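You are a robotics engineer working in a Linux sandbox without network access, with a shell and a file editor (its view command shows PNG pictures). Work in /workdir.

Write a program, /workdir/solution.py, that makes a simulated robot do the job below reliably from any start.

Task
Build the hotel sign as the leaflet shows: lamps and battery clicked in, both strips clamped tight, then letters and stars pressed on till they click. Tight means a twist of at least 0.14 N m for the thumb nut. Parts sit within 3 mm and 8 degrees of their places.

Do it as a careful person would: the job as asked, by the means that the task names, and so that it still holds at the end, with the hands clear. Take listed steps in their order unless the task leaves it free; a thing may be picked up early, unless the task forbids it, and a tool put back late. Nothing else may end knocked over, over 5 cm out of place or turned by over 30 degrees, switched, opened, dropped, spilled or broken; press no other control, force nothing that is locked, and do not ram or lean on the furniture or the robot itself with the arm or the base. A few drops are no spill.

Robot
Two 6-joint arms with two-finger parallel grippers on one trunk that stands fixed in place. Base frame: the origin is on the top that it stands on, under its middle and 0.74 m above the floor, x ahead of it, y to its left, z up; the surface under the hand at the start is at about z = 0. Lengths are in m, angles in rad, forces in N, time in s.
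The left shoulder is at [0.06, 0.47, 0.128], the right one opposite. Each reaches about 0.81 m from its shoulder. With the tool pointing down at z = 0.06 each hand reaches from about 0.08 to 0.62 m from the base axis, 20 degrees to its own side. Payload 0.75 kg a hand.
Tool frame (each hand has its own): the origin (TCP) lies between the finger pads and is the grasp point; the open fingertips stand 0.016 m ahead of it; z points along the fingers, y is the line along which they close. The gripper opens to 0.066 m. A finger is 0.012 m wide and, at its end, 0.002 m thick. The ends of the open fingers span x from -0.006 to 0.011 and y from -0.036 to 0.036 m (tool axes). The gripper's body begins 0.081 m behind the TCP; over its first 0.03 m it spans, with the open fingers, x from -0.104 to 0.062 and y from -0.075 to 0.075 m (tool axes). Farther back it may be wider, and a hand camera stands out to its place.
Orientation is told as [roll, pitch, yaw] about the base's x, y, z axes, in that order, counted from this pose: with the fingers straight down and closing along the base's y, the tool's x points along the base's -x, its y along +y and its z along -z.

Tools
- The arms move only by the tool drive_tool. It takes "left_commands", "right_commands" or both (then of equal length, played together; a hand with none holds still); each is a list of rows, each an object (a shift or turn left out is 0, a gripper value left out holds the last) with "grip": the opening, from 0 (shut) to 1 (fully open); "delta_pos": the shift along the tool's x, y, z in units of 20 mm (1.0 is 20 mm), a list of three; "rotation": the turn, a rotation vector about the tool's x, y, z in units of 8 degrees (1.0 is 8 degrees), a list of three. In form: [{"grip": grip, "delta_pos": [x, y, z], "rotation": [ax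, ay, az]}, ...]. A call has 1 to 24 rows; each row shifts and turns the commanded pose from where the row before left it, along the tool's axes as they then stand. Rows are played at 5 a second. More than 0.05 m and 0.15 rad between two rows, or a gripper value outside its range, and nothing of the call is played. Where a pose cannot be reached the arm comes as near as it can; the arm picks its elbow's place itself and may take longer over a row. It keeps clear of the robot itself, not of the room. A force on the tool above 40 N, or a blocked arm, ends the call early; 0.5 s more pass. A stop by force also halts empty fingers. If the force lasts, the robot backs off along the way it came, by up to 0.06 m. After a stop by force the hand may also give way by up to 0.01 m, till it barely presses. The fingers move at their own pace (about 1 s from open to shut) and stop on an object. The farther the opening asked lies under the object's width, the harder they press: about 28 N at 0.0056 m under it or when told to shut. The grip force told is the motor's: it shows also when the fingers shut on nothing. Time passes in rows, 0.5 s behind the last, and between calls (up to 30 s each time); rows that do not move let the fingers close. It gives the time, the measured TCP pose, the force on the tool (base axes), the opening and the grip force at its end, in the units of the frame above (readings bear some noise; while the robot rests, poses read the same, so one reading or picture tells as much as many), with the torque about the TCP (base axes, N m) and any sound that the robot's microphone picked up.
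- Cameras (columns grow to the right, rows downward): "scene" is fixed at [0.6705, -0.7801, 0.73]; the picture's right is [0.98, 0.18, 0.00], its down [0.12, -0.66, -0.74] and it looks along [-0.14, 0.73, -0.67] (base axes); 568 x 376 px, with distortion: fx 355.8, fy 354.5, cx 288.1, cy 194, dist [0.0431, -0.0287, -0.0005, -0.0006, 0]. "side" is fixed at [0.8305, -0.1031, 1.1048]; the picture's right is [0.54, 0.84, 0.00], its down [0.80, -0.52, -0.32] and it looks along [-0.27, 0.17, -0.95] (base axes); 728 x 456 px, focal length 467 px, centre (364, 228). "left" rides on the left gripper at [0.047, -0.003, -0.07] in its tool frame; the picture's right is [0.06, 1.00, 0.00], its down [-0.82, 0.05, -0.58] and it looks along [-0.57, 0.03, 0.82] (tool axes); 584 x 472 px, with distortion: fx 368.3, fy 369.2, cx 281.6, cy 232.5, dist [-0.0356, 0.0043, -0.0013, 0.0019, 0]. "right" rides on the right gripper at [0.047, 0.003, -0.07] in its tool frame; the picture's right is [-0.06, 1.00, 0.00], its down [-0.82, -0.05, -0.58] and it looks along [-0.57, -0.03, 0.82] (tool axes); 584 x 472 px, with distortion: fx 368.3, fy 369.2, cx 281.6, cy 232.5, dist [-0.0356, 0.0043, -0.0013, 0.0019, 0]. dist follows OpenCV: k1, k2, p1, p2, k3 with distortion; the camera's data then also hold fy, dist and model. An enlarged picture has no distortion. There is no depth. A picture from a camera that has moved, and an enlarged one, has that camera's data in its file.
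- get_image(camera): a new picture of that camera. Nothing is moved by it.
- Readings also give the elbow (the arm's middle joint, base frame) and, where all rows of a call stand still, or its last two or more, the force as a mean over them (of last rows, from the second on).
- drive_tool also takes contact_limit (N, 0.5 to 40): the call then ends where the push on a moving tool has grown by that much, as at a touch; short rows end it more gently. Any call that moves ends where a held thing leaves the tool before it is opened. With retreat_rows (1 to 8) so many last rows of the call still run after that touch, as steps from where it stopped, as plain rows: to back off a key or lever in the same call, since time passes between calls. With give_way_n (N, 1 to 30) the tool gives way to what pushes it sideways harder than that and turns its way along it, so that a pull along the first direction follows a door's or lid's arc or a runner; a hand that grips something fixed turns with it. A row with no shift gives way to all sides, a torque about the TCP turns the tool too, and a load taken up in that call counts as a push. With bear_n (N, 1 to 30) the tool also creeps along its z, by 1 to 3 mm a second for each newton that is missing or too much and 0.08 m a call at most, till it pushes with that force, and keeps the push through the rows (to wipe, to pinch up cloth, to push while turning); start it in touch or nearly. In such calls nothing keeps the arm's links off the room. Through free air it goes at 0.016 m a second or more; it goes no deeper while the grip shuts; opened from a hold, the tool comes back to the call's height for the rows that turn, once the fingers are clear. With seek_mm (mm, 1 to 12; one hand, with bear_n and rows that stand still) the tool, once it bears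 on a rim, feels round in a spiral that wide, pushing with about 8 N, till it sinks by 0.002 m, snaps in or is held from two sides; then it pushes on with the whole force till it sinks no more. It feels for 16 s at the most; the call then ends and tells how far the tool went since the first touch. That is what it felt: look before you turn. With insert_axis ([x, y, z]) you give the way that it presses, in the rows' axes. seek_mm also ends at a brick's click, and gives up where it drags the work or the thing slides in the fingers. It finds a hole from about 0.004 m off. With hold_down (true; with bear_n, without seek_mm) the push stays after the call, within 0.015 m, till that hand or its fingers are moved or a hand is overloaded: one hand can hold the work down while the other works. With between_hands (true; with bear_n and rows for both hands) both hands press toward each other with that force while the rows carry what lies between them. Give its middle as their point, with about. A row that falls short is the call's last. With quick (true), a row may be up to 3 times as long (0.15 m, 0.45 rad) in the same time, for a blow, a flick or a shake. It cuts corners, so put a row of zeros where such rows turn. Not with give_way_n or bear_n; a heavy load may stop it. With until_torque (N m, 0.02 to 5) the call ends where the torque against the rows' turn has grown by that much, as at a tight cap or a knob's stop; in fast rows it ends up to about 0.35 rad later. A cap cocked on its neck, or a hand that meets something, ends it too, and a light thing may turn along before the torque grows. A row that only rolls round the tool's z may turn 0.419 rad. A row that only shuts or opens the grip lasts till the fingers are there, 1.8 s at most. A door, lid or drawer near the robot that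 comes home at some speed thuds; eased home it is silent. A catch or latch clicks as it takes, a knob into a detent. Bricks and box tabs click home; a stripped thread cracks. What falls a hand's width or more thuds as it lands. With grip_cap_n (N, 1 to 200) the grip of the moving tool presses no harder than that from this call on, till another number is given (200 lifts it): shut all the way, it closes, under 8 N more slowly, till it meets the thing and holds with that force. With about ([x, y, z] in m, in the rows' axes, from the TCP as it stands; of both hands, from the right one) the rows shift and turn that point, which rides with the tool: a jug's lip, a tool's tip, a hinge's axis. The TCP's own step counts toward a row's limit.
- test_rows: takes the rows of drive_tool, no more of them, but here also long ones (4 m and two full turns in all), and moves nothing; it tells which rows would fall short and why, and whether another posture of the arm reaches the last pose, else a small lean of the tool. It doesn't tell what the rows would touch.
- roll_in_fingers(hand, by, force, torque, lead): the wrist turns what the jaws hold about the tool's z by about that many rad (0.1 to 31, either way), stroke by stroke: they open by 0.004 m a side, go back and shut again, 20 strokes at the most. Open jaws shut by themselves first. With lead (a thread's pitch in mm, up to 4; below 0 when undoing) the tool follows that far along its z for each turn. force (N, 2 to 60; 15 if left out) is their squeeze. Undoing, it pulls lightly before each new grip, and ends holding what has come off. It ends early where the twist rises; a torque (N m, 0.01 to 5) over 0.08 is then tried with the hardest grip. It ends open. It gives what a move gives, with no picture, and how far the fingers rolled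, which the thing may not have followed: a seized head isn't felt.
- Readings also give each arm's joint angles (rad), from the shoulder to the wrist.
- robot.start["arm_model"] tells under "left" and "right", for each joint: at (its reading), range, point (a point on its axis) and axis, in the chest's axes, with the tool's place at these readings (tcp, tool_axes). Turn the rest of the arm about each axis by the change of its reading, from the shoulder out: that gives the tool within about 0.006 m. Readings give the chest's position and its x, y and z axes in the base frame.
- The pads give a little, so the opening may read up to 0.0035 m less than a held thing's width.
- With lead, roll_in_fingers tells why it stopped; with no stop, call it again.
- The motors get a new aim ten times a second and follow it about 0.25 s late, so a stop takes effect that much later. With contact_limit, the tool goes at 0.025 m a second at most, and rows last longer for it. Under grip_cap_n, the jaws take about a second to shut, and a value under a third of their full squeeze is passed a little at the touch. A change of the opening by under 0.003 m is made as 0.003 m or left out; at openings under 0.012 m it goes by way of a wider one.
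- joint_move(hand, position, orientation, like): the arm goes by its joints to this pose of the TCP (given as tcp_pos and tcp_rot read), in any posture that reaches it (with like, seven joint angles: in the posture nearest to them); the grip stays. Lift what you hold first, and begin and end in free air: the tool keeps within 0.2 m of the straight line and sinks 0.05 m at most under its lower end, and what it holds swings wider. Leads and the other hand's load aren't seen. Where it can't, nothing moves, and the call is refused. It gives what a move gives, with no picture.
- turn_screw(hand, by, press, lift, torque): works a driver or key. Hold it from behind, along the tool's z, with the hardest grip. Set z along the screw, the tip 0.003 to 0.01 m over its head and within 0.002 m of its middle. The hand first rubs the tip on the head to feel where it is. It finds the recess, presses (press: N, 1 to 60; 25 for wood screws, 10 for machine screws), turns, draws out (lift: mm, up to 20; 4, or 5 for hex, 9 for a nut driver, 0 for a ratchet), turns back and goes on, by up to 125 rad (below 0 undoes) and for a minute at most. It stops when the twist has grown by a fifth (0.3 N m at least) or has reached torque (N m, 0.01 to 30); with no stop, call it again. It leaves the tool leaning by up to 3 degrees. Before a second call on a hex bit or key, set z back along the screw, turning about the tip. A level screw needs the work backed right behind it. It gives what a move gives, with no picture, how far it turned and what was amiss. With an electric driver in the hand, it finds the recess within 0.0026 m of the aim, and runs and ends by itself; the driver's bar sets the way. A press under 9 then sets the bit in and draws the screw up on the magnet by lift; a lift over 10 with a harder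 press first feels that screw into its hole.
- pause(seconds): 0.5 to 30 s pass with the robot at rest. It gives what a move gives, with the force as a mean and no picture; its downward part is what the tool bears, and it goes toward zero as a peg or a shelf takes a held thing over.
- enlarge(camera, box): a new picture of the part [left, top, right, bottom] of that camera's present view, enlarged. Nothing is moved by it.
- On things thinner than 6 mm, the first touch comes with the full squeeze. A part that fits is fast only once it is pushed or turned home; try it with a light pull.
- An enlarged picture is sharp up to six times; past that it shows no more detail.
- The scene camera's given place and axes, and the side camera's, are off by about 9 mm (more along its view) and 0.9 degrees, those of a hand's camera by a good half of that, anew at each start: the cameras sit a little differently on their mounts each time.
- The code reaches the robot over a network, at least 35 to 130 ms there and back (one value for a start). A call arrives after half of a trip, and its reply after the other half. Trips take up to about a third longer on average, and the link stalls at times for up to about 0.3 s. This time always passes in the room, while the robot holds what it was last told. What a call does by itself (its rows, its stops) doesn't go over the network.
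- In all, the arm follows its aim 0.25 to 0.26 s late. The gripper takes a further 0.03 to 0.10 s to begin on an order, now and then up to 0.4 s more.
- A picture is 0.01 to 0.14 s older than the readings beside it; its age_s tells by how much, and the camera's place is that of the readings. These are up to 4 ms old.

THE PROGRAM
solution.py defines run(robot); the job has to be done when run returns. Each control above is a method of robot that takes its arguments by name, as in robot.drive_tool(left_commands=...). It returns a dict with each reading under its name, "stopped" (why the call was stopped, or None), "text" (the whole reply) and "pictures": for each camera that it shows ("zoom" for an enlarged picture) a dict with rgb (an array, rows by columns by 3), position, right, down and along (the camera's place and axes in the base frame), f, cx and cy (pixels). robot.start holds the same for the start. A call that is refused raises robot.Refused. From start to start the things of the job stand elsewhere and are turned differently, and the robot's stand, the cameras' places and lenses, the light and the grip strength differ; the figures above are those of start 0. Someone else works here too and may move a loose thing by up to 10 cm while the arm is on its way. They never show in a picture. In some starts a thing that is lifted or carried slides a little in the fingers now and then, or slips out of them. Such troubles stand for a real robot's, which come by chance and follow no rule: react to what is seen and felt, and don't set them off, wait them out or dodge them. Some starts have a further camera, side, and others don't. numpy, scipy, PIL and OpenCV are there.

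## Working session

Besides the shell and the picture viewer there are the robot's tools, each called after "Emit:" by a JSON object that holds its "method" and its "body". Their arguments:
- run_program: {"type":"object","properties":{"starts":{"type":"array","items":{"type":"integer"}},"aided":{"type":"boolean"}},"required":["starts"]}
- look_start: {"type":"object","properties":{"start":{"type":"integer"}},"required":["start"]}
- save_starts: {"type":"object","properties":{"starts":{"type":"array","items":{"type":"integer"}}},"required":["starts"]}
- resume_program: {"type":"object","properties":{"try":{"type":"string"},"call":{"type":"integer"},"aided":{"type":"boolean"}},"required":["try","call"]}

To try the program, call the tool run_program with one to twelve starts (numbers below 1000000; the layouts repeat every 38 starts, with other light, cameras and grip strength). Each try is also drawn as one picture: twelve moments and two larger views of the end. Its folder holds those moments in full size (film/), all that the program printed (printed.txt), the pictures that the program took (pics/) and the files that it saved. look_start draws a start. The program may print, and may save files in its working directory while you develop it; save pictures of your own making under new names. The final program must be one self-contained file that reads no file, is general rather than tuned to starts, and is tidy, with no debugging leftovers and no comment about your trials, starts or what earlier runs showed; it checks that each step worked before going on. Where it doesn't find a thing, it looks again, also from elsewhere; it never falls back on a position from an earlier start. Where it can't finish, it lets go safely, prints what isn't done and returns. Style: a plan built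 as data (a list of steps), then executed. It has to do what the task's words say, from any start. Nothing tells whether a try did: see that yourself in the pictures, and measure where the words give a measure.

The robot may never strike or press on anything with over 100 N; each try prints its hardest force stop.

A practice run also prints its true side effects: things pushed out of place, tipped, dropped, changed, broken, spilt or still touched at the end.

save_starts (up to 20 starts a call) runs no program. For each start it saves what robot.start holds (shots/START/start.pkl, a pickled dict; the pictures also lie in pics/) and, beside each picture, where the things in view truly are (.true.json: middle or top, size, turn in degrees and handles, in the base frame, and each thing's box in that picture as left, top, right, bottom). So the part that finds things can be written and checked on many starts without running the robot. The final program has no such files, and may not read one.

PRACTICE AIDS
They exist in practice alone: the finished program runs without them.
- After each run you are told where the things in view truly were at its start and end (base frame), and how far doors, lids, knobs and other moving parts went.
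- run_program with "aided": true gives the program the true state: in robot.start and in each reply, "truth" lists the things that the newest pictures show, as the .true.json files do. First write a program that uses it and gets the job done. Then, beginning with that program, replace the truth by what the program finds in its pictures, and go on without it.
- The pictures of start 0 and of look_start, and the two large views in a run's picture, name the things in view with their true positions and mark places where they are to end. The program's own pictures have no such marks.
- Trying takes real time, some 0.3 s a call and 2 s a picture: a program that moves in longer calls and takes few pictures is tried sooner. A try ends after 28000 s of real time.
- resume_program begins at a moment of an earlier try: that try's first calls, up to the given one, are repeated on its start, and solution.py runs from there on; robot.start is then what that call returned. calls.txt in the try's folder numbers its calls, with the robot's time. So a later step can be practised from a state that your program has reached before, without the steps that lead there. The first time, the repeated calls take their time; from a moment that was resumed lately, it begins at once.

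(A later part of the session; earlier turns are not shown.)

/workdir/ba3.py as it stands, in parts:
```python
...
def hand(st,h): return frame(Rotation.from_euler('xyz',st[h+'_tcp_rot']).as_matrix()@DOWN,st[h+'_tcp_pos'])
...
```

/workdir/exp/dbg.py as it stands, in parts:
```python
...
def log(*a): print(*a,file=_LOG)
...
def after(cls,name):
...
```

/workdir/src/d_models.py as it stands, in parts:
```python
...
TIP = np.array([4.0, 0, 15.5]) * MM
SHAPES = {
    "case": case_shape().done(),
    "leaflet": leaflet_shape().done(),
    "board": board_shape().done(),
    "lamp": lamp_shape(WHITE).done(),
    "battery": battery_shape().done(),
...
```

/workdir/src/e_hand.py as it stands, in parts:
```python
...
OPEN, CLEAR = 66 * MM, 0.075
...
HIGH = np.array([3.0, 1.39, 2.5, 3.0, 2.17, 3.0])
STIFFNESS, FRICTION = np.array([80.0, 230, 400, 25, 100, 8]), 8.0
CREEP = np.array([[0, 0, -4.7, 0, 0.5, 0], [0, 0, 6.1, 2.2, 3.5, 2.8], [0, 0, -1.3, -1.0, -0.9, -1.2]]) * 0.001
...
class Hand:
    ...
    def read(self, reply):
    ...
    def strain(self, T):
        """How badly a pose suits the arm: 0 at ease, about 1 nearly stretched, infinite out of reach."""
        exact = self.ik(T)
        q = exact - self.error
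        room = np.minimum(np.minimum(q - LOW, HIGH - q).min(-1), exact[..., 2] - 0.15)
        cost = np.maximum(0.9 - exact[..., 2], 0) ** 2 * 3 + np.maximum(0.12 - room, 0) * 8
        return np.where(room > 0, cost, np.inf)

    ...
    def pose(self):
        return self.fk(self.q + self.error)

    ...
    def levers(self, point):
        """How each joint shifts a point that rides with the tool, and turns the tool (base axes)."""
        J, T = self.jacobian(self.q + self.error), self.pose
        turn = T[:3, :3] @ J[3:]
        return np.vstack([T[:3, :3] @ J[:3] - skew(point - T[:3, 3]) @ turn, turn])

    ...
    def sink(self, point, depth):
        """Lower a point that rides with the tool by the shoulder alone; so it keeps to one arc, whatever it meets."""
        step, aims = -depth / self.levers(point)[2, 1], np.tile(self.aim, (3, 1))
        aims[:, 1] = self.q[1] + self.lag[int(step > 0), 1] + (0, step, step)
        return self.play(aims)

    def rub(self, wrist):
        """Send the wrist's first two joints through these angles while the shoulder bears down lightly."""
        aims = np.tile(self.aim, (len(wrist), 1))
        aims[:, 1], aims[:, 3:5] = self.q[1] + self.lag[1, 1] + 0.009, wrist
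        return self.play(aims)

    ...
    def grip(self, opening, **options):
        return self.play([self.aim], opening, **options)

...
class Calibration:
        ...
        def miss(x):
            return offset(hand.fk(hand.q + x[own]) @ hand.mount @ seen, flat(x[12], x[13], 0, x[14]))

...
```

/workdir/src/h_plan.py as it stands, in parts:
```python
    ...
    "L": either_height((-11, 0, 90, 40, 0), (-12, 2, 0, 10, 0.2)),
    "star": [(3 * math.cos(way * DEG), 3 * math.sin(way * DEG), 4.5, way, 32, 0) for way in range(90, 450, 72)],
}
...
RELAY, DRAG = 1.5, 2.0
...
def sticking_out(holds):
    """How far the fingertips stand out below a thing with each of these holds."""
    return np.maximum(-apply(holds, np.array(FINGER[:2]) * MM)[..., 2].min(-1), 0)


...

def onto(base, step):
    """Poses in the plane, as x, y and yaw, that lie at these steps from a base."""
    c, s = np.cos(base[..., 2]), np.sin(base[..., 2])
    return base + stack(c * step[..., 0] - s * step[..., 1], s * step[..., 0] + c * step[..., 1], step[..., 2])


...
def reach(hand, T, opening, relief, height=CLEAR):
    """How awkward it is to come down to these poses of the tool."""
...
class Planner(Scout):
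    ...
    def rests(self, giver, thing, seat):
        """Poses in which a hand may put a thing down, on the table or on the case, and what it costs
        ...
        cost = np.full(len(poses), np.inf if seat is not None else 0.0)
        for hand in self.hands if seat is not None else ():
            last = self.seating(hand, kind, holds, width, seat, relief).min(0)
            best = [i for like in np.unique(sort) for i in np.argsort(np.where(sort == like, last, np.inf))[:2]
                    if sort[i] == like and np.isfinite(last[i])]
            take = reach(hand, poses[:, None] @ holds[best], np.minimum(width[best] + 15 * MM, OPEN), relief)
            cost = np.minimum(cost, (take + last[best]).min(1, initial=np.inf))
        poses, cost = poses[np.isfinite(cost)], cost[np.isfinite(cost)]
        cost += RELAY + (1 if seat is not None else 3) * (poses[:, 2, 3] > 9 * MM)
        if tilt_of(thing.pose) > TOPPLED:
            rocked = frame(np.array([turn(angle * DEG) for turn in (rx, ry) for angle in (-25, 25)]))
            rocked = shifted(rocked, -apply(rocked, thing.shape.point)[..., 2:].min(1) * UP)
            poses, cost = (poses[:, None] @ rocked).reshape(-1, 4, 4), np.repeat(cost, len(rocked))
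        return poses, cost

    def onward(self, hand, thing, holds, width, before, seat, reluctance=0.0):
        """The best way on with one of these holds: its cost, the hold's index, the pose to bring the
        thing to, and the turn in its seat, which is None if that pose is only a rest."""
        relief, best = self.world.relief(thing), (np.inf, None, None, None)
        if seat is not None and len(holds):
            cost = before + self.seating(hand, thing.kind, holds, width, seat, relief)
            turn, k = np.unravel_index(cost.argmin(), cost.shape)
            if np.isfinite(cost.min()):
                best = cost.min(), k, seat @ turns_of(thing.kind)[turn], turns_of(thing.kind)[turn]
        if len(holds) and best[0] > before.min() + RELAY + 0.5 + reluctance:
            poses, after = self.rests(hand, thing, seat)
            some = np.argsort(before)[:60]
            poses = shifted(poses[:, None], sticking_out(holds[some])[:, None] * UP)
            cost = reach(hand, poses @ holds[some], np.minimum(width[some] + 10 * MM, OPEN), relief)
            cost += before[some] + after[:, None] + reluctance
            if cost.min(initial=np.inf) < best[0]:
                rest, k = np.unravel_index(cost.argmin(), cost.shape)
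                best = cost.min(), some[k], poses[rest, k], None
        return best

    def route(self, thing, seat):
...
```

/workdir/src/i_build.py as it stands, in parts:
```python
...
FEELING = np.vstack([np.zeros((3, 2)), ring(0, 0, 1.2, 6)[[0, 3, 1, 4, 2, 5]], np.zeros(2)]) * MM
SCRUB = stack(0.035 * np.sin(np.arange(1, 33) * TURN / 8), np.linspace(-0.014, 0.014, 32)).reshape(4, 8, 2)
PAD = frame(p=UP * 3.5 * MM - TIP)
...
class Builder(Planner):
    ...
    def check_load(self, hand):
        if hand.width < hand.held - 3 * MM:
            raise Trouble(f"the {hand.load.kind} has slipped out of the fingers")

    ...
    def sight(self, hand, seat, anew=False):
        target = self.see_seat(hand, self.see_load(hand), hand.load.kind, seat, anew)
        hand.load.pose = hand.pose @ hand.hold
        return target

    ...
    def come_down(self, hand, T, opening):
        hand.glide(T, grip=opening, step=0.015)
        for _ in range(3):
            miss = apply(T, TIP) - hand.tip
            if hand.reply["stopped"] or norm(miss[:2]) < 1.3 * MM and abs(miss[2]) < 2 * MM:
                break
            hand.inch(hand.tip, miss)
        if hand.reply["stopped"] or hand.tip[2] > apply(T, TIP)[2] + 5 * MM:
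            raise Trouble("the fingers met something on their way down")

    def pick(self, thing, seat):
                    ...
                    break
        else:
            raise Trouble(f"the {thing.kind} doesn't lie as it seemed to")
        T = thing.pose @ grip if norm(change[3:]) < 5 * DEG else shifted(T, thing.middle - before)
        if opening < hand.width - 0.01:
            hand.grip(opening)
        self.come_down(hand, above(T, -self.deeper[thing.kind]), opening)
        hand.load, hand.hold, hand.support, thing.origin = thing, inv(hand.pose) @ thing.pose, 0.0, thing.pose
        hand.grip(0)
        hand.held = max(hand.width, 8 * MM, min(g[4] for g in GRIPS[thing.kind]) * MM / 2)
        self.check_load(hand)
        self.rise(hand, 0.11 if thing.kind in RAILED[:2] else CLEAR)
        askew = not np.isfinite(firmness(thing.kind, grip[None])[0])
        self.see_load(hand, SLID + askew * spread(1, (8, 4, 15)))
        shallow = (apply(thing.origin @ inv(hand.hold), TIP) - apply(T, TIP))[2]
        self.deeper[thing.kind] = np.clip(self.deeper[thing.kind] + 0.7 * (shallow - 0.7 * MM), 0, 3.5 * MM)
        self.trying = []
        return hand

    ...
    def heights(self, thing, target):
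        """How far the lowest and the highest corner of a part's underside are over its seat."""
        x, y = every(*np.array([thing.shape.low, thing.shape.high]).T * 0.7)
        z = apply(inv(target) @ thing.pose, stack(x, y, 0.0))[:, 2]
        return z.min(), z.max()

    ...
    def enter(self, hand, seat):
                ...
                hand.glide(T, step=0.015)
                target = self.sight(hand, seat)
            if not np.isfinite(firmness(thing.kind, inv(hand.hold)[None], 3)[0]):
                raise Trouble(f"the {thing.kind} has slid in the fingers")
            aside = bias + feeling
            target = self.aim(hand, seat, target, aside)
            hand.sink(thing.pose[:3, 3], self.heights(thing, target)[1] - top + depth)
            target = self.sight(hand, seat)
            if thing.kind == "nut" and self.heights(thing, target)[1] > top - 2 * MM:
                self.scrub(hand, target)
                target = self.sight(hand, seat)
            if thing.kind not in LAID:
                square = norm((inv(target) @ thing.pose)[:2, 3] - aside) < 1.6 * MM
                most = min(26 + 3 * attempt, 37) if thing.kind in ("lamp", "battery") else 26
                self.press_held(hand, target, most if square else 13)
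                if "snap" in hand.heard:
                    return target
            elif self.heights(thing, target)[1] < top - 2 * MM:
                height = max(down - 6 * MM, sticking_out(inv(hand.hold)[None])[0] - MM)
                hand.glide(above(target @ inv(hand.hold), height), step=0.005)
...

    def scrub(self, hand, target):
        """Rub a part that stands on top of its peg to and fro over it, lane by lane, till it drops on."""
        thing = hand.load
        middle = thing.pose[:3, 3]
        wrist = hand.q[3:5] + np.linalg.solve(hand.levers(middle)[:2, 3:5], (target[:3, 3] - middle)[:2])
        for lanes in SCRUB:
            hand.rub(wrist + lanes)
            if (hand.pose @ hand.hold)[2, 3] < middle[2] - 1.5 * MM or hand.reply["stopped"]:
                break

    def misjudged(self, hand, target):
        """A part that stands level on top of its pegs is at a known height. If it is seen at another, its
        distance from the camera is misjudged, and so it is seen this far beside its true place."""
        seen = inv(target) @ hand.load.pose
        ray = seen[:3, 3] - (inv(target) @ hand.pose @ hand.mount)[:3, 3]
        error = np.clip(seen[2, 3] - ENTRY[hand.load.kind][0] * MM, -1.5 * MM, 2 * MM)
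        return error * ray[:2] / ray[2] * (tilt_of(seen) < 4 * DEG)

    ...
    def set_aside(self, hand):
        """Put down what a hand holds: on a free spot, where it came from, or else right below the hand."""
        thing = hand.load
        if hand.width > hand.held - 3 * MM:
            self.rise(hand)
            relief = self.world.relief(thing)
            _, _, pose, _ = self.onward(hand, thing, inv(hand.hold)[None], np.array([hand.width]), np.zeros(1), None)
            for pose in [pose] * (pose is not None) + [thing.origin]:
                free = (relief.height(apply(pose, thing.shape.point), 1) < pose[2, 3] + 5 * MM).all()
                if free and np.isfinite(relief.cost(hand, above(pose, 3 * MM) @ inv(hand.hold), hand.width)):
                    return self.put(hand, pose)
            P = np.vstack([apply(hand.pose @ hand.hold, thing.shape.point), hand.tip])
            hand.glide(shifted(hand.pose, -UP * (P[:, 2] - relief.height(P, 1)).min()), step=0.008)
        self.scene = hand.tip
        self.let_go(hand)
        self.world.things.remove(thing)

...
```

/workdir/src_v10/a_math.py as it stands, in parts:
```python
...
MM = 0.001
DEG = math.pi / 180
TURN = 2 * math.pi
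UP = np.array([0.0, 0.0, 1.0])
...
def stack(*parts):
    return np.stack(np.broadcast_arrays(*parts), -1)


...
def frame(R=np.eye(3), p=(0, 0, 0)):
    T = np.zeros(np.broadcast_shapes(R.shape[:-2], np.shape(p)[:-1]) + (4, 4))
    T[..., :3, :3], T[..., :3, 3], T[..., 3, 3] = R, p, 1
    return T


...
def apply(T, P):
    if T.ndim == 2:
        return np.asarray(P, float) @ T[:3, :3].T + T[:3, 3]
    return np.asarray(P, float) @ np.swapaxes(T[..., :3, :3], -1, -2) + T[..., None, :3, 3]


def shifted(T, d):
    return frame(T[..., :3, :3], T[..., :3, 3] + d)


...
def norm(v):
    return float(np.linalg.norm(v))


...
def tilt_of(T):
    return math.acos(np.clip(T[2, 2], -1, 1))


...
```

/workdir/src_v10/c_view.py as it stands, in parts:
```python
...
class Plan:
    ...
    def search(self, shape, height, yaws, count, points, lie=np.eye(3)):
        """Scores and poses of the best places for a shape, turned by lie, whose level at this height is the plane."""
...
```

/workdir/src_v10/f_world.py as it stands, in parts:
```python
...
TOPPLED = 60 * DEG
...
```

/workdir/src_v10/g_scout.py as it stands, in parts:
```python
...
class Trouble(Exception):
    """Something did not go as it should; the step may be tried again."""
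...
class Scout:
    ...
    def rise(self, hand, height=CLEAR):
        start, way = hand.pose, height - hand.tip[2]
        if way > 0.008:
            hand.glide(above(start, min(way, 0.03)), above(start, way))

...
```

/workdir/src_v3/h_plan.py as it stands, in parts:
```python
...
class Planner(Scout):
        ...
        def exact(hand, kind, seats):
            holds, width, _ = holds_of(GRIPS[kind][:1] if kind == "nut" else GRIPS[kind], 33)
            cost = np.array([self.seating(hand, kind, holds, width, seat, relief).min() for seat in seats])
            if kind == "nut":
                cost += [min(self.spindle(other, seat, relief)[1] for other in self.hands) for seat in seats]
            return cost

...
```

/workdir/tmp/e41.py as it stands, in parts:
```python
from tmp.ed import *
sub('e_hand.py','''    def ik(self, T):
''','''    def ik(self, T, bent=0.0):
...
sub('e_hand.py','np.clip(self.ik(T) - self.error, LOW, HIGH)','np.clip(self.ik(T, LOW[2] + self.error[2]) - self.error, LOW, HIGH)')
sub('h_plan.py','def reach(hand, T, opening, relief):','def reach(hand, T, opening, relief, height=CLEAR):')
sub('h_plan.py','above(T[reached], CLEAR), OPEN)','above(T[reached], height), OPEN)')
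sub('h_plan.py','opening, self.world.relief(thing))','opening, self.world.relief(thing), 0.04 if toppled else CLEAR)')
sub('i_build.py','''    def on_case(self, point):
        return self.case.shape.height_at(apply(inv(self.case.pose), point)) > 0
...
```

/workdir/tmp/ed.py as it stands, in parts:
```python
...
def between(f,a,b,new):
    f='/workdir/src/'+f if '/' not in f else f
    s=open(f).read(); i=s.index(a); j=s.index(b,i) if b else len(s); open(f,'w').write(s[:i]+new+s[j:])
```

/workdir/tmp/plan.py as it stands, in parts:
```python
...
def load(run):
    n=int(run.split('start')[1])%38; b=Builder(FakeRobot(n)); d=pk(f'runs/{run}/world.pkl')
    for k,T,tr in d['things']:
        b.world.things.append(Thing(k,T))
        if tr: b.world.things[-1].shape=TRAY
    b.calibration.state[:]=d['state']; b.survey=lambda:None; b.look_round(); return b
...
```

```bash
cd /workdir && awk "/^STEP 9 /,/^STEP 10 /" runs/029_start11/log.txt | grep "^     " | sed 's/ Mz.*//' | cut -c5-160 | sed -n 9,50p; ls runs/029_start11 | grep -v "^v\|^step"; sed -n 275,285p runs/029_start11/calls.txt | cut -c1-300
```

```text
 r jump #275 t 325.6 tip [480.2  28.1 101.2] dq [  0  86 -13   2  10   2] lag [  2 -13  -7   1  -5   6] F [-15.  -12.5  -4.1]
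 r glide #277 t 327.5 tip [481.   49.2  49.9] dq [ 26 127 -80  -9 -49  19] lag [ -1  -9 -13   5  -3   1] F [-10.6 -10.9  -0.4]
 r glide #279 t 328.9 tip [481.5  50.1  35.8] dq [ -3  17  12  13 -23 -11] lag [ -4 -19  11   7 -11  -8] F [-3.5 -3.3  1.6]
 r inch #281 t 330.3 tip [483.9  53.1  45.1] dq [  0  11 -49   0  21   7] lag [  0 -38  30   8 -18  -4] F [6.1 5.5 1.1]
 r inch #283 t 331.7 tip [481.9  51.5  41.2] dq [ 0  2  7  1  6 -2] lag [  0 -29  24   7 -19  -5] F [-13.2 -13.5  -0.8]
 r inch #285 t 333.1 tip [481.9  49.   34.2] dq [  0  -2  23  -8 -11   4] lag [  0 -25   1   5  -1   2] F [7.2 6.3 1. ]
 r inch #287 t 334.6 tip [483.5  53.   52.5] dq [  1   5 -64   1  35   5] lag [ -1 -32  36   8 -28 -10] F [-0.1 -0.5  0.8]
 r inch #289 t 336.0 tip [483.1  52.1  42.3] dq [ 0 11  8  0 -7  0] lag [  0 -38  46   9 -28  -8] F [-12.6 -13.7  -2.1]
 r inch #291 t 337.4 tip [478.5  47.4  32.9] dq [ 2 -7 37 -8  2  7] lag [ -2 -20   9   3  -5  -3] F [-10.6 -10.7  -1.8]
 r sink #293 t 339.0 tip [479.1  47.2  33.3] dq [-2 -2  5  5 -4 -2] lag [ 0  4  4 -2 -1 -1] F [ 5.1  3.9 11.7]
 r sink #296 t 341.0 tip [479.5  46.4  33.8] dq [ 0  2 -9 -5  9  4] lag [  0 -54  13   3 -10  -5] F [12.8 12.8 -0.8]
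 r inch #298 t 342.5 tip [482.9  51.6  42.8] dq [  0   3 -27   7  -7  -9] lag [  0 -30   9   7 -18  -8] F [-6.7 -6.4 -0.9]
 r inch #300 t 343.9 tip [481.1  51.9  47.3] dq [  0   7 -27   5  26   5] lag [  0 -34  36   2 -25  -1] F [-13.  -12.   -1.6]
 r inch #302 t 345.3 tip [482.7  50.3  38.7] dq [  0  -2  28  -9 -24  -1] lag [  0 -25  10   3 -11  -6] F [2.6 2.8 1.7]
 r inch #304 t 346.7 tip [481.5  49.8  32.8] dq [  0  -1  21   4 -12  -4] lag [  0 -26 -11   5   1  -2] F [9.3 7.8 0.8]
 r inch #306 t 348.2 tip [481.3  49.8  33.5] dq [ 0  0 -2  0  3 -2] lag [  0 -27 -30   5  10   8] F [10.5  9.5 -0.4]
 r inch #308 t 349.6 tip [481.8  51.3  38.2] dq [  0   1 -14   3   5   2] lag [  0 -28 -20   4   5   4] F [-7.6 -7.4 -2.3]
 r sink #310 t 351.2 tip [481.6  51.8  32.4] dq [  0  30 -43   0  23   5] lag [  0 -23  23   4 -18  -1] F [-12.6 -13.3   0. ]
 r sink #313 t 353.2 tip [481.9  51.4  33.3] dq [  0   5 -16  -3  11   7] lag [  0 -59  39   7 -29  -8] F [-6.  -6.4 -3.3]
 r inch #315 t 354.6 tip [482.6  49.9  33.5] dq [ 0  0 -2 -9  5  6] lag [  0 -27 -13   1   5   4] F [-7.3 -6.5 -2.5]
 r inch #317 t 356.1 tip [482.6  52.3  50.3] dq [  2   9 -71  -2  45  12] lag [ -2 -36  31   4 -22  -2] F [-8.5 -8.1 -1.9]
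 r inch #319 t 357.5 tip [483.4  50.4  43.2] dq [ -2  -5  33   0 -19  -4] lag [  2 -22  11   5  -8  -2] F [-2.8 -1.2 -0.1]
 r sink #321 t 359.1 tip [480.9  50.3  26.4] dq [  2  -4  61   5 -42  -5] lag [  0  22 -50   0  34   3] F [5.3 6.2 7.3]
 r sink #324 t 361.4 tip [481.4  50.8  52.1] dq [  0 -26 -30  -3  33   5] lag [  0 -43 -20   3   1  -2] F [ 4.5  3.5 -3.9]
 r glide #326 t 362.7 tip [481.6  46.6  42.9] dq [ -16  -68  178   52 -111  -62] lag [ -2 -60   8  11 -11  -7] F [15.8 15.8 -1.8]
 r glide #328 t 363.9 tip [480.2  50.2  40.9] dq [  4  -7  25  11 -30 -11] lag [ -1   0 -18   7   6  -2] F [2.2 1.6 3.8]
 r inch #330 t 365.3 tip [483.6  50.2  40.3] dq [  0   2  -2 -11 -11  -2] lag [  0 -31 -16   4  -2  -6] F [-5.1 -3.6 -2.3]
 r sink #332 t 366.9 tip [483.7  50.2  31.6] dq [  0   9  11   2 -15  -5] lag [  0   2 -27   2  13  -1] F [1.5 1.5 3.4]
 r sink #335 t 369.1 tip [483.7  51.4  36.6] dq [  0   1 -16   2  12  -2] lag [  0 -58 -11   0   1   1] F [ 0.7  1.9 -4.9]
 r inch #337 t 370.5 tip [482.3  50.9  41.5] dq [  0   0 -18   0  24  16] lag [  0 -29   7   9  -5  -2] F [-4.  -4.4 -1.3]
 r inch #339 t 371.9 tip [480.6  49.6  40.7] dq [ 0  0  0  0 11 -2] lag [  0 -29   7   8  -7  -4] F [0.8 1.2 0. ]
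 r inch #341 t 373.4 tip [481.   50.4  41.1] dq [ 0  0  0  2 -4  0] lag [  0 -29   7   8 -10  -3] F [0.6 0.5 0.1]
 r inch #343 t 374.8 tip [481.   50.3  40.9] dq [0 0 0 0 0 0] lag [  0 -29   7   7 -11  -3] F [ 0.3  0.7 -0.6]
 r inch #345 t 376.2 tip [481.2  50.4  40.8] dq [ 0  0  0  0 -1  0] lag [  0 -29   7   8 -10  -3] F [4.4 4.2 1.4]
 r inch #347 t 377.6 tip [480.9  50.1  39.9] dq [0 0 2 0 0 0] lag [  0 -29   5   6  -9  -2] F [3.7 2.7 0.7]
 r sink #349 t 379.2 tip [480.8  50.6  33. ] dq [  0  21 -19   1   8   4] lag [  0 -10  24   5 -17  -6] F [ -8.  -10.    4.6]
 r sink #352 t 381.3 tip [480.6  50.1  31. ] dq [ 0  0  5 -1 -3 -9] lag [  0 -56  19   6 -14   3] F [-1.3 -3.5 -4. ]
 r inch #354 t 382.7 tip [482.5  52.1  37.8] dq [  0   0 -19   0   5   9] lag [  0 -29  -5   0   0   5] F [-10.   -9.5  -2.9]
 r sink #356 t 384.4 tip [482.1  50.   25.2] dq [ 0 18  0 -6  0  3] lag [  0 -10  -5   6   0   2] F [-10.5 -11.4  -0.5]
 r glide #358 t 385.6 tip [483.   50.7  26.1] dq [  0 -11  24   2 -23 -12] lag [  0 -42   2   4  -3  -4] F [14.2 14.4  1.6]
 r grip #360 t 387.0 tip [482.   50.1  24.4] dq [ 0 -2  7  2 -1 -2] lag [  0 -40  -5   2  -2  -2] F [13.3 12.9  0.3]
 r glide #361 t 388.0 tip [480.   42.   69.6] dq [ -9 -52 -50  -7 106  30] lag [ -5 -56   8  -1   3  -3] F [13.4 14.5  0.4]
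calls.txt
film
film.png
log.txt
pics
printed.txt
solution.py
world.pkl
275 325.6 s joint_move
276 325.7 s get_image
277 327.5 s drive_tool
278 327.6 s get_image
279 328.9 s drive_tool
280 328.9 s get_image
281 330.3 s drive_tool
282 330.3 s get_image
283 331.7 s drive_tool
284 331.7 s get_image
285 333.1 s drive_tool
```

```bash
cd /workdir && cat > tmp/elb.py <<'EOF'
import re,glob,numpy as np
rows=[]
for run in sorted(glob.glob('runs/02[6-9]_start*')+glob.glob('runs/03*_start*')):
    L=open(run+'/log.txt').read().split('\n'); cur=None
    for l in L:
        if l.startswith('STEP'): title=' '.join(l.split(' call ')[0].split()[-2:])
        m=re.search(r"'SEAT', 'lean', (-?\d+), 'elbow ([\d.]+)",l)
        if m: cur=[run[5:],title,int(m[1]),float(m[2]),0,0]; rows.append(cur)
        elif cur and l.startswith('  sight'): cur[4]+=1
        elif cur and 'TROUBLE' in l: cur[5]=1; cur=None
        elif l.startswith('STEP'): cur=None
E=np.array([r[2:] for r in rows])
for a,b in ((0,.45),(.45,.55),(.55,.65),(.65,.8),(.8,1),(1,1.4),(1.4,3)):
    k=(E[:,1]>=a)&(E[:,1]<b); print('elbow',a,b,k.sum(),'sights mean %.1f'%E[k,2].mean(),'>25: %.2f'%(E[k,2]>25).mean(),'trouble',E[k,3].sum())
for a,b in ((-50,-20),(-20,-8),(-8,5),(5,18),(18,26),(26,33),(33,50)):
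    k=(E[:,0]>=a)&(E[:,0]<b)&(E[:,1]>0.6); print('lean',a,b,k.sum(),'sights mean %.1f'%E[k,2].mean(),'>25: %.2f'%(E[k,2]>25).mean(),'trouble',E[k,3].sum())
for r in rows:
    if r[4]>30 and r[0]>'028': print(r)
EOF
python3 tmp/elb.py
```

```text
elbow 0 0.45 3 sights mean 21.3 >25: 0.33 trouble 0.0
elbow 0.45 0.55 8 sights mean 9.6 >25: 0.00 trouble 0.0
elbow 0.55 0.65 26 sights mean 9.5 >25: 0.00 trouble 0.0
elbow 0.65 0.8 73 sights mean 9.3 >25: 0.04 trouble 1.0
elbow 0.8 1 133 sights mean 9.8 >25: 0.06 trouble 7.0
elbow 1 1.4 173 sights mean 11.3 >25: 0.08 trouble 9.0
elbow 1.4 3 28 sights mean 13.7 >25: 0.11 trouble 2.0
lean -50 -20 7 sights mean 7.7 >25: 0.00 trouble 1.0
lean -20 -8 14 sights mean 10.1 >25: 0.00 trouble 1.0
lean -8 5 98 sights mean 11.0 >25: 0.06 trouble 1.0
lean 5 18 169 sights mean 10.6 >25: 0.08 trouble 10.0
lean 18 26 82 sights mean 9.7 >25: 0.04 trouble 3.0
lean 26 33 40 sights mean 10.2 >25: 0.07 trouble 2.0
lean 33 50 16 sights mean 14.9 >25: 0.06 trouble 1.0
['028_start15', 'clamp bar', 1, 1.15, 31, 0]
['028_start15', 'thumb nut', 17, 1.38, 63, 1]
['028_start15', 'thumb nut', 9, 1.26, 39, 0]
['028_start15', 'the L', 35, 1.41, 60, 1]
['028_start4', 'the O', 22, 0.78, 48, 0]
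['028_start8', 'thumb nut', 15, 1.19, 43, 0]
['028_start8', 'thumb nut', 15, 1.48, 54, 1]
['029_start11', 'star strip', 28, 0.39, 45, 0]
['029_start17', 'a lamp', 8, 0.84, 34, 0]
['029_start17', 'clamp bar', 22, 1.14, 45, 0]
['029_start17', 'thumb nut', 15, 1.16, 39, 0]
```

```bash
cd /workdir && S() { awk "/^STEP $2 /,/^STEP $(($2+1)) /" runs/029_start$1/log.txt | sed 's/ dq .*F \[/ F [/; s/ case .*\]//; s/ Mz [^ ]*//' | cut -c1-160; }; S 17 23 | head -42; S 17 10 | grep -v "^     . \(jump\|grip\|inch\)" | head -90
```

```text
STEP 23 press on the star call 1163 t 1444.3 cpu 177 MB 262
  route star [519 292   9  12   0] ('left', 'lean', 33, 'open', 47, 'tip', [3, -1, 7], 'elbow 1.64')
     l jump #1164 t 1447.2 tip [510.7 312.   87.5] F [ 9.3 -1.6 -0.8] w 47.0 0.0  
     l grip #1165 t 1448.2 tip [511.5 312.8  87.5] F [ 9.5 -0.7 -0.9] w 65.9 0.0  
  thing 0.79 [520.  299.9   7.2  12.8   0.2] change [ 2.8  7.7 -1.4 -0.1  0.1  0.7] v416
  route star [520 300   7  13   0] ('left', 'lean', 33, 'open', 47, 'tip', [3, -1, 7], 'elbow 1.64')
     l jump #1167 t 1450.0 tip [512.9 320.   87.5] F [ 8.8 -1.1 -1.3] w 65.9 0.0  
  thing 0.81 [520.1 300.    7.2  12.9   0.6] change [ 0.1  0.1  0.  -0.3  0.4  0.1] v417
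     l glide #1169 t 1451.3 tip [522.2 300.5  45.4] F [-8.   1.5  1.1] w 65.9 0.0  
  thing 0.83 [518.  300.2   7.7  12.3   5.8] change [-2.1  0.7  0.5 -0.4  5.2 -0.5] v418
     l grip #1171 t 1452.7 tip [524.6 300.1  45.5] F [-7.3  1.3  1.1] w 47.0 0.0  
     l glide #1172 t 1453.9 tip [521.1 300.3  15.2] F [ 1.8 -0.7  3.3] w 47.0 0.0  
     l grip #1173 t 1455.0 tip [520.6 301.   12.8] F [-2.3  1.1  4.4] w 30.3 32.9  
     l glide #1174 t 1456.4 tip [511.5 316.4  79.4] F [ 4.8 -1.3 -3. ] w 21.1 32.9  
!!! TROUBLE in see_load the star has slipped out of the fingers v419
     l grip #1175 t 1457.5 tip [511.7 317.4  79.7] F [ 6.1 -1.6 -3. ] w 37.0 0.1  
     l jump #1176 t 1459.8 tip [370.1 448.8 215.4] F [ 0.5 -0.3 -4.2] w 37.0 0.1  
     r jump #1177 t 1461.5 tip [ 407.9 -150.7  154.7] F [-7.4 -8.1 -4. ] w 55.5 0.2  
     r grip #1178 t 1462.5 tip [ 407.9 -149.7  153.5] F [-8.3 -8.4 -4.1] w 65.5 0.1  
   v420
     r jump #1180 t 1464.9 tip [ 370.9 -449.1  220.3] F [8.  1.7 3.3] w 65.5 0.2  
     l jump #1181 t 1466.0 tip [428.3 360.3 154.3] F [-8.1  2.2 -1.8] w 37.0 0.1  
     l grip #1182 t 1467.2 tip [430.6 358.3 153.3] F [-3.7  1.4 -0.2] w 65.9 0.0  
  find {'star': 1} star 0.90/0.74 [544 438   0  65   0]
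  shots v421
     l jump #1184 t 1469.6 tip [520.2 456.9  85.4] F [-12.1   0.7  -2.7] w 65.9 0.1  
  confirm star True 0.86 [544.1 436.9  -0.1  65.4   0.7] v422
  route star [544 437   0  65   1] ('left', 'lean', 33, 'open', 47, 'tip', [2, 3, 7], 'elbow 1.42')
     l jump #1186 t 1472.0 tip [531.3 417.3  74.1] F [10.2 -4.1 -1.6] w 65.9 0.1  
  thing 0.78 [543.8 437.3   0.1  64.9   0.4] change [ 0.2  0.5  0.1 -0.8  0.4 -0.5] v423
     l glide #1188 t 1473.4 tip [540.8 440.7  32. ] F [ 1.9 -0.9  3.3] w 65.9 0.1  
  thing 0.90 [543.7 436.1   3.1  65.4   0.2] change [-1.1 -0.4  3.   0.4 -0.1  0.5] v424
     l grip #1190 t 1474.6 tip [540.8 441.3  31. ] F [ 1.7 -1.3  3. ] w 47.0 0.1  
     l glide #1191 t 1475.6 tip [540.3 438.    6.9] F [-2.3  0.4  3.1] w 47.0 0.0  
     l inch #1192 t 1476.8 tip [542.6 439.    9.6] F [-4.1  2.2 -0.4] w 47.0 0.0  
     l grip #1193 t 1478.0 tip [543.4 439.2  10.5] F [-2.6  1.5 -0.7] w 31.4 32.6  
     l glide #1194 t 1479.4 tip [534.7 422.1  75.9] F [-0.3  0.  -5.6] w 31.4 33.2  
  load 0.91 K [-2.8  2.7 21.3] v425
  onward 5.7 ([300, 418, 0, 60, 0], 'REST', 'lean', 34, 'elbow 2.30') tip [2.3 2.8 8.6] firm [inf]
     l jump #1196 t 1481.6 tip [289.7 396.8  84.4] F [ 6.3 -4.6 -2.3] w 31.4 33.0  
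     l glide #1197 t 1482.9 tip [299.6 418.9  22.7] F [ 0.7 -1.5  3.6] w 31.4 33.2  
     l inch #1198 t 1483.9 tip [300.5 420.2  21.9] F [ 3.2 -3.7 -0.1] w 31.4 33.1  
STEP 10 lay on a clamp bar call 464 t 490.1 cpu 79 MB 242
  route bar [ 464 -324   14   90   11] ('right', 'lean', -20, 'open', 35, 'tip', [0, -1, -1], 'elbow 1.82')
  thing 0.98 [ 466.  -323.9   14.1   90.7    0.6] change [ 0.4 -2.1  0.3  1.4 10.9  0.9] v171
  route bar [ 466 -324   14   91    1] ('right', 'lean', -15, 'open', 35, 'tip', [0, -1, -1], 'elbow 1.73')
  thing 0.99 [ 464.4 -325.    14.9   90.6    0.2] change [-1.1  1.5  0.8  0.6  0.5 -0.1] v172
     r glide #469 t 495.8 tip [ 467.1 -325.8   46.7] F [-5.2 -1.6  1.2] w 65.1 0.1  
  thing 0.98 [ 465.7 -324.    16.    90.7    0.4] change [ 1.  -1.3  1.1 -0.6 -0.   0.1] v173
     r glide #472 t 498.4 tip [ 465.6 -324.8   15.6] F [1.9 0.5 3.4] w 35.2 0.1  
     r glide #476 t 502.9 tip [ 458.5 -324.3   76.8] F [-0.3  0.7 -5.7] w 18.9 33.2  
  load 0.88 K [ 4.2 -0.2 15.1] v174
  onward 5.6 ([413, -22, 29, 150, 0], 'REST', 'lean', -15, 'elbow 1.02') tip [ 0.2 -0.3 -0.3] firm [0.]
     r glide #480 t 506.6 tip [410.4 -21.4  37. ] F [-0.6 -2.6  0.7] w 18.9 32.6  
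     r glide #482 t 508.8 tip [411.7 -21.8  28.5] F [2.8 3.1 6.2] w 18.9 33.0  
     r glide #484 t 511.1 tip [409.9 -27.8  70. ] F [ 0.9 -1.3 -2.9] w 34.8 0.0  
  route bar [410 -21  27 150   0] ('left', 'lean', 22, 'open', 35, 'tip', [0, 1, 3], 'elbow 0.56')
  thing 0.97 [409.3 -24.5  27.2 149.2   0.2] change [-1.3  3.7  0.2  0.2 -0.  -0.6] v175
     l glide #489 t 518.4 tip [407.3 -26.6  57.4] F [ 2.9 -2.9  3. ] w 65.5 0.0  
  thing 0.97 [410.  -23.9  27.2 149.3   0.1] change [-0.3 -0.8 -0.  -0.3  0.1  0.1] v176
     l glide #492 t 520.8 tip [408.6 -25.   29.1] F [ 3.3 -3.6  6.8] w 34.0 0.0  
     l glide #494 t 523.2 tip [412.1 -19.7  71.8] F [-0.6  1.  -4.4] w 18.9 33.3  
  load 0.81 K [ 2.1 -0.  17.5] v177
  onward 0.4 ([413, 45, 27, -90, 0], 'SEAT', 'lean', 22, 'elbow 1.14') tip [0.  1.  2.6] firm [0.]
  sight 0.82 rel [  0.2 -13.5  93.1   1.    0.2   0.4] K [ 2.  -0.1 17.9] v178
     l glide #501 t 535.6 tip [408.3  47.3  66.5] F [ 0.4 -2.   3.5] w 18.9 33.2  
  sight 0.84 rel [-0.3 -5.1 38.1  0.4 -0.6  0.2] K [ 2.  -0.1 17.8] v179
     l glide #503 t 537.0 tip [411.4  48.4  52.2] F [-6.1  8.7  0.8] w 18.9 33.2  
  sight 0.83 rel [-0.9 -2.  23.1  0.1  0.6  0.3] K [ 2.  -0.  17.8] v180
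  sight 0.85 rel [ 0.9  2.  25.9  0.8  0.   0.2] K [ 2.  -0.1 17.8] v181
  sight 0.86 rel [ 1.8  1.1 26.   0.6 -0.  -0.1] K [ 2.  -0.1 17.8] v182
  sight 0.86 rel [ 0.6 -0.8 25.6  0.2  0.4 -0.1] K [ 2.  -0.1 17.8] v183
  sight 0.86 rel [ 1.7  2.1 26.9  0.8 -0.1 -0.1] K [ 2.  -0.1 17.8] v184
  sight 0.86 rel [ 1.1  0.4 26.3  0.5  0.  -0. ] K [ 2.  -0.1 17.8] v185
     l sink #515 t 546.2 tip [414.   45.9  52.6] F [-7.2 10.4  8.4] w 18.9 33.1  
  sight 0.84 rel [ 1.5  0.6 22.9  0.1  0.5 -0.1] K [ 2.  -0.1 17.7] v186
  sight 0.85 rel [ 1.6  0.7 22.7  0.2  0.5 -0.1] K [ 2.  -0.1 17.7] v187
     l sink #518 t 548.4 tip [413.6  45.7  60.8] F [ 4.8 -9.4 -1.2] w 18.9 32.6  
  sight 0.86 rel [ 1.6  0.4 31.1  0.4 -0.2  0. ] K [ 2.  -0.1 17.7] v188
  sight 0.85 rel [-0.1  1.  24.8  1.  -0.3  0.2] K [ 2.  -0.1 17.7] v189
  sight 0.85 rel [ 0.4  0.4 23.9  0.8 -0.4 -0.1] K [ 2.  -0.1 17.7] v190
     l sink #524 t 553.1 tip [412.8  46.1  52.3] F [-3.7  5.7 11.1] w 18.9 33.1  
  sight 0.84 rel [ 0.9 -0.1 23.2  1.  -0.1 -0.1] K [ 2.1 -0.1 17.7] v191
  sight 0.85 rel [ 0.8 -0.  23.3  1.  -0.1 -0.2] K [ 2.1 -0.1 17.7] v192
     l sink #527 t 555.3 tip [414.1  46.5  58.7] F [ 3.5 -6.2 -2.2] w 18.9 33.1  
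  sight 0.86 rel [ 0.7  1.1 29.   1.  -0.9 -0.3] K [ 2.1 -0.1 17.6] v193
     l sink #529 t 557.0 tip [414.6  46.8  53.3] F [-6.1  7.7 10.7] w 18.9 33.6  
  sight 0.82 rel [ 0.1  0.9 22.9  1.  -0.2 -0.3] K [ 2.1 -0.1 17.5] v194
  sight 0.82 rel [ 0.2  1.  23.   1.  -0.1 -0.4] K [ 2.1 -0.1 17.5] v195
     l sink #532 t 559.2 tip [413.3  45.7  56.1] F [ 2.3 -2.7 -4.2] w 18.9 33.0  
  sight 0.86 rel [ 1.2  0.2 27.1  1.  -0.8 -0. ] K [ 2.1 -0.1 17.5] v196
  sight 0.87 rel [ 1.5  1.2 27.9  1.5 -0.8  0.1] K [ 2.1 -0.1 17.5] v197
  sight 0.87 rel [ 0.5  0.6 28.5  1.9 -0.2 -0.2] K [ 2.1 -0.1 17.5] v198
  sight 0.87 rel [ 1.5  1.  28.9  1.8 -0.4 -0.2] K [ 2.1 -0.1 17.5] v199
  sight 0.86 rel [ 0.7  2.  29.3  2.1 -0.5  0.2] K [ 2.1 -0.1 17.5] v200
     l sink #542 t 566.9 tip [414.6  47.8  51.6] F [-5.2  8.6 10.2] w 18.9 32.7  
  sight 0.84 rel [-0.6  0.9 22.5  1.8  0.6  0.5] K [ 2.1 -0.1 17.4] v201
  sight 0.83 rel [-0.6  0.8 22.5  1.8  0.6  0.5] K [ 2.  -0.1 17.4] v202
     l sink #545 t 569.1 tip [413.6  47.7  59.8] F [ 3.4 -5.4 -3.6] w 18.9 33.0  
  sight 0.85 rel [-0.  -0.3 30.9  1.9 -0.2  0.4] K [ 2.1 -0.  17.4] v203
  sight 0.85 rel [-1.  -2.  24.4  2.  -0.3  0.2] K [ 2.  -0.  17.4] v204
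  sight 0.87 rel [ 1.1 -1.3 25.   2.1 -0.9 -0.2] K [ 2.1 -0.1 17.3] v205
  sight 0.86 rel [-1.  -1.4 25.3  2.4 -0.3  0.4] K [ 2.1 -0.  17.4] v206
  sight 0.87 rel [ 1.  -1.1 26.   2.6 -0.7  0. ] K [ 2.1 -0.1 17.3] v207
  sight 0.87 rel [ 0.8 -1.2 26.2  2.6 -0.7 -0.2] K [ 2.1 -0.1 17.3] v208
  sight 0.87 rel [ 1.  -1.1 27.2  2.9 -0.7  0.2] K [ 2.1 -0.1 17.3] v209
     l sink #559 t 579.8 tip [413.5  44.7  52.7] F [-7.   8.6  9.7] w 18.9 33.2  
  sight 0.87 rel [ 1.9 -0.2 23.1  2.7 -0.2  0. ] K [ 2.1 -0.1 17.2] v210
  sight 0.87 rel [ 2.  -0.3 23.4  2.7 -0.   0.1] K [ 2.1 -0.1 17.2] v211
     l sink #562 t 582.0 tip [413.2  44.2  59.2] F [ 4.8 -8.1 -3.2] w 18.9 33.1  
  sight 0.86 rel [ 3.3 -0.2 30.3  2.7 -1.  -0.1] K [ 2.1 -0.1 17.2] v212
     l glide #564 t 583.2 tip [408.   45.6  73.6] F [ 0.   0.6 -6. ] w 18.9 32.9  
  sight 0.87 rel [ 0.9 -6.  43.7  0.7 -0.3  0.1] K [ 2.1 -0.1 17.1] v213
     l glide #566 t 584.8 tip [411.6  45.1  59.1] F [-3.8  4.4  0.8] w 18.9 32.6  
  sight 0.87 rel [ 1.9 -1.5 29.   0.   0.1 -0.2] K [ 2.1 -0.1 17.1] v214
  sight 0.84 rel [ 0.3 -0.1 30.7  1.1  0.8  0.3] K [ 2.1 -0.1 17.2] v215
  sight 0.87 rel [ 0.9  1.5 27.2  1.8  0.4 -0.2] K [ 2.1 -0.1 17.2] v216
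  sight 0.81 rel [-1.2  0.3 25.4  1.7  0.9  0. ] K [ 2.1 -0.1 17.2] v217
  sight 0.81 rel [-1.5  0.7 25.6  1.7  1.1  0.1] K [ 2.1 -0.1 17.2] v218
  sight 0.81 rel [-1.3  0.6 25.7  1.7  1.1  0.1] K [ 2.1 -0.1 17.2] v219
  sight 0.80 rel [-1.2  0.6 25.9  1.7  1.1  0.1] K [ 2.1 -0.1 17.2] v220
     l sink #580 t 595.5 tip [414.4  49.   39. ] F [ 0.1 -0.8  2.2] w 18.9 33.7  
  sight 0.82 rel [-2.3  0.4  8.9  0.6  1.8  0. ] K [ 2.  -0.1 17.2] v221
     l glide #582 t 596.9 tip [414.2  48.   30.9] F [-2.5  0.5 14.2] w 18.9 32.9  
  sight 0.82 rel [-1.5  0.8  2.9 -0.1  0.8 -0.1] K [ 2.2 -0.2 16.9] v222
     l glide #585 t 599.7 tip [409.3  46.   76.7] F [ 0.6  1.2 -5.1] w 34.8 0.0  
  laid rel [-0.2  1.1  1.3 -0.3 -0.4 -0.2] v223
  KEPT bar [-131.2    1.1   27.    -0.2    0. ] v224
STEP 11 lay on a clamp bar call 587 t 600.9 cpu 98 MB 242
```

```bash
cd /workdir && export PYTHONPATH=$PYTHONPATH:. && cat > tmp/e42.py <<'EOF'
from tmp.ed import *
# scrub
sub('i_build.py','SCRUB = stack(0.035 * np.sin(np.arange(1, 33) * TURN / 8), np.linspace(-0.014, 0.014, 32)).reshape(4, 8, 2)',
 'SCRUB = stack(np.linspace(-0.02, 0.02, 48), 0.024 * np.sin(np.arange(1, 49) * TURN / 6)).reshape(4, 12, 2)')
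sub('i_build.py','''            if thing.kind == "nut" and self.heights(thing, target)[1] > top - 2 * MM:
                self.scrub(hand, target)
                target = self.sight(hand, seat)
''','''            if thing.kind == "nut" and (stands := self.heights(thing, target)[1]) > top - 2 * MM:
                self.scrub(hand, target)
                target = self.sight(hand, seat)
                if self.heights(thing, target)[1] < stands - 3 * MM:
                    return target
''')
between('i_build.py','    def scrub(self','    def misjudged','''    def scrub(self, hand, target):
        """Rub a part that stands on top of its peg to and fro over it, lane by lane, till it drops on."""
        middle = hand.load.pose[:3, 3]
        wrist = hand.q[3:5] + np.linalg.solve(hand.levers(middle)[:2, 3:5], (target[:3, 3] - middle)[:2])
        for lanes in SCRUB:
            if hand.rub(wrist + lanes)["stopped"] or (hand.pose @ hand.hold)[2, 3] < middle[2] - 2 * MM:
                break
        hand.sink(middle, 4 * MM)

''')
sub('i_build.py','-1.5 * MM, 2 * MM)\n        return error','-1.5 * MM, 3 * MM)\n        return error')
# rocked
sub('h_plan.py','''        cost += RELAY + (1 if seat is not None else 3) * (poses[:, 2, 3] > 9 * MM)
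        if tilt_of(thing.pose) > TOPPLED:
            rocked = frame(np.array([turn(angle * DEG) for turn in (rx, ry) for angle in (-25, 25)]))
            rocked = shifted(rocked, -apply(rocked, thing.shape.point)[..., 2:].min(1) * UP)
            poses, cost = (poses[:, None] @ rocked).reshape(-1, 4, 4), np.repeat(cost, len(rocked))
        return poses, cost
''','''        return poses, cost + RELAY + (1 if seat is not None else 3) * (poses[:, 2, 3] > 9 * MM)
''')
sub('h_plan.py','''            poses, after = self.rests(hand, thing, seat)
            some = np.argsort(before)[:60]
            poses = shifted(poses[:, None], sticking_out(holds[some])[:, None] * UP)
            cost = reach(hand, poses @ holds[some], np.minimum(width[some] + 10 * MM, OPEN), relief)
            cost += before[some] + after[:, None] + reluctance
            if cost.min(initial=np.inf) < best[0]:
                rest, k = np.unravel_index(cost.argmin(), cost.shape)
                best = cost.min(), some[k], poses[rest, k], None
        return best
''','''            rests, after = self.rests(hand, thing, seat)
            some = np.argsort(before)[:60]
            for angle in (0, 12, 25):
                rocks = rocks_of(thing.shape, angle * DEG)
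                poses = shifted((rests[:, None] @ rocks).reshape(-1, 1, 4, 4), sticking_out(holds[some])[:, None] * UP)
                cost = reach(hand, poses @ holds[some], np.minimum(width[some] + 10 * MM, OPEN), relief)
                cost += before[some] + np.repeat(after, len(rocks))[:, None] + reluctance + angle / 10
                if cost.min(initial=np.inf) < best[0]:
                    rest, k = np.unravel_index(cost.argmin(), cost.shape)
                    best = cost.min(), some[k], poses[rest, k], None
                if np.isfinite(best[0]):
                    break
        return best
''')
sub('h_plan.py','''def onto(base, step):''','''def rocks_of(shape, angle):
    """Ways to set a thing down on an edge, tilted by this angle, from where it falls flat by itself."""
    rocks = frame(np.array([turn(a) for turn in (rx, ry) for a in (-angle, angle)]))
    rocks = rocks[np.ptp(apply(rocks, shape.point)[..., 2], axis=1) < shape.top + 0.025][:4 if angle else 1]
    return shifted(rocks, -apply(rocks, shape.point)[..., 2:].min(1) * UP)


def onto(base, step):''')
# come_down
sub('i_build.py','''            miss = apply(T, TIP) - hand.tip
            if hand.reply["stopped"] or norm(miss[:2]) < 1.3''','''            miss = apply(T, TIP) - hand.tip
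            if hand.q[2] < STRETCHED:
                miss[2] = min(miss[2], 0)
            if hand.reply["stopped"] or norm(miss[:2]) < 1.3''')
sub('e_hand.py','''STIFFNESS, FRICTION =''','''STRETCHED = 0.52  # With the elbow straighter than this, small steps up or down come out as leaps.
STIFFNESS, FRICTION =''')
sub('e_hand.py','''        cost = np.maximum(0.9 - exact[..., 2], 0) ** 2 * 3 + np.maximum(0.12 - room, 0) * 8
        return np.where(room > 0, cost, np.inf)''','''        cost = 3 * np.maximum(0.9 - exact[..., 2], 0) ** 2 + 6 * np.maximum(STRETCHED - exact[..., 2], 0)
        return np.where(room > 0, cost + 8 * np.maximum(0.12 - room, 0), np.inf)''')
# load
sub('i_build.py','''        if hand.width < hand.held - 3 * MM:
            raise Trouble(f"the {hand.load.kind} has slipped out of the fingers")''','''        if hand.width < hand.held - 3 * MM:
            raise Trouble(f"the {hand.load.kind} has slipped")''')
sub('i_build.py','''        if hand.width > hand.held - 3 * MM:
            self.rise(hand)
''','''        hand.grip(0)
        if hand.width > 3 * MM:
            hand.held = hand.width
            self.rise(hand)
''')
sub('h_plan.py','''    "star": [(3 * math.cos(way * DEG), 3 * math.sin(way * DEG), 4.5, way, 32, 0) for way in range(90, 450, 72)],''',
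'''    "star": [(3 * math.cos(way * DEG), 3 * math.sin(way * DEG), z, way, 32, dislike)
             for way in range(90, 450, 72) for z, dislike in ((3.5, 0), (5, 0.4))],''')
EOF
python3 tmp/e42.py; python3 - <<'EOF'
from dev import *
for k in ('lamp','bar','letter strip','nut','O'):
    print(k,[len(rocks_of(SHAPES[k],a*DEG)) for a in (0,12,25)], rocks_of(SHAPES[k],0)[0,:3,3])
EOF
python3 tmp/plan.py 028_start8 029_start22 029_start11 028_start16 028_start15
```

```text
lamp [1, 4, 4] [0. 0. 0.]
bar [1, 4, 2] [0. 0. 0.]
letter strip [1, 2, 2] [0. 0. 0.]
nut [1, 4, 4] [0. 0. 0.]
O [1, 4, 4] [0. 0. 0.]
028_start8 load 4 
  BRING [533, -20, -106] -l w21 x-132 l-15 n9-> [474, -49, -76] -r w26 x105 l8 n4-> [439, -55, -89] (3s)
    lamp l8=0.1; lamp l22=0.6; lamp l10>c r8=0.2; lamp l20> l28=1.1; 
  BRING [439, -55, -89] (1s)
    battery r-1=0.5; letterS r-8=0.5; starS r-28=1.3; bar r-28>c l15=0.2; bar r10=0.0; nut r-8>c l22=0.4; spin l29/0.1; nut r15=0.2; spin r29/0.0; 
  BRING [439, -55, -89] -r w50 x95 l0 n4-> [447, 2, -94] (2s)
    H l8=2.5; O l23> l8=0.2; T l15=0.2; E l0> l22=0.5; L l23=1.0; star l16=0.2; star l22=0.6; star l33=1.1; 
  cpu 22 MB 242
029_start22 load 4 
  BRING [524, -131, 163] -r w21 x132 l0 n1-> [512, -126, 161] -r w21 x-132 l28 n8-> [462, -156, 135] (3s)
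    lamp l6> r15=0.3; lamp l-1> r15=0.2; lamp l0> r15=0.3; lamp l-8> r8=0.0; 
  BRING [462, -156, 135] (1s)
    battery r-1=0.3; letterS r0=0.2; starS r0=0.0; bar r14=0.0; bar r0=0.0; nut r8=0.0; spin r29/0.1; nut r15=0.2; spin r29/0.2; 
  BRING [462, -156, 135] (1s)
    H l-8> r15=0.2; O l43>c r8=0.1; T l22> r15=0.3; E l23> r15=0.3; L l-28> r15=0.3; star l0> r15=0.2; star l0> r8=0.0; star l0> r8=0.0; 
  cpu 24 MB 287
029_start11 load 4 
  BRING [529, -11, -26] -l w21 x-132 l0 n6-> [544, 35, -45] -r w21 x132 l-28 n15-> [438, 47, -94] (3s)
    lamp l-3=0.2; lamp l8=0.0; lamp l28=0.7; lamp l15=0.2; 
  BRING [438, 47, -94] (1s)
    battery r22=1.0; letterS r22=0.5; starS r28=1.7; bar r33>c l-8=0.1; bar r1=0.0; nut r22>c l15=0.2; spin l29/0.0; nut r28=0.6; spin r29/0.0; 
  BRING [438, 47, -94] (1s)
    H l0=0.0; O l22=0.5; T l-9=0.1; E l15=0.2; L l-15> l28=0.6; star l8=0.1; star l15=0.3; star l33=1.0; 
  cpu 16 MB 308
028_start16 load 4 
  BRING [514, -69, 146] -r w21 x-132 l37 n5-> [561, -112, 136] -r w21 x-132 l-22 n12-> [467, -48, 102] -r w21 x-132 l0 n3-> [447, -40, 92] (4s)
    lamp l20>c r15=0.2; lamp l15>c r22=0.4; lamp l22=0.4; lamp l22>c r15=0.2; 
  BRING [447, -40, 92] (1s)
    battery r33>c l-8=1.1; letterS r15=0.8; starS r8=0.1; bar r8=0.0; bar r17>c l8=0.0; nut r15=0.2; spin r29/0.0; nut r28>c l8=0.0; spin l29/0.0; 
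  BRING [447, -40, 92] (1s)
    H l-15>c r15=0.2; O l28>c r15=0.3; T l27>c r22=0.5; E l-15> l28=0.8; L l22=1.1; star l3>c r8=0.0; star l21=0.7; star l8=0.2; 
  cpu 23 MB 350
028_start15 load 4 
  BRING [543, -179, 9] -r w21 x-132 l-8 n15-> [510, -76, -41] -r w21 x132 l-28 n12-> [423, -106, -79] (3s)
    lamp l8=0.7; lamp l22>c r8=0.0; lamp l22>c r8=0.0; lamp l28=1.3; 
  BRING [423, -106, -79] (1s)
    battery r-1=0.3; letterS r0=0.0; starS r-15=0.4; bar r28>c l-22=1.2; bar r0=0.0; nut r22=0.6; spin l29/0.4; nut r15=0.2; spin r29/0.0; 
  BRING [423, -106, -79] (1s)
    H l-15=2.5; O l32> l22=0.7; T l37>c r8=0.0; E l22>c r22=0.4; L l24>c r15=0.2; star l22=0.7; star l21=2.2; star l15>c r28=0.6; 
  cpu 20 MB 350
```

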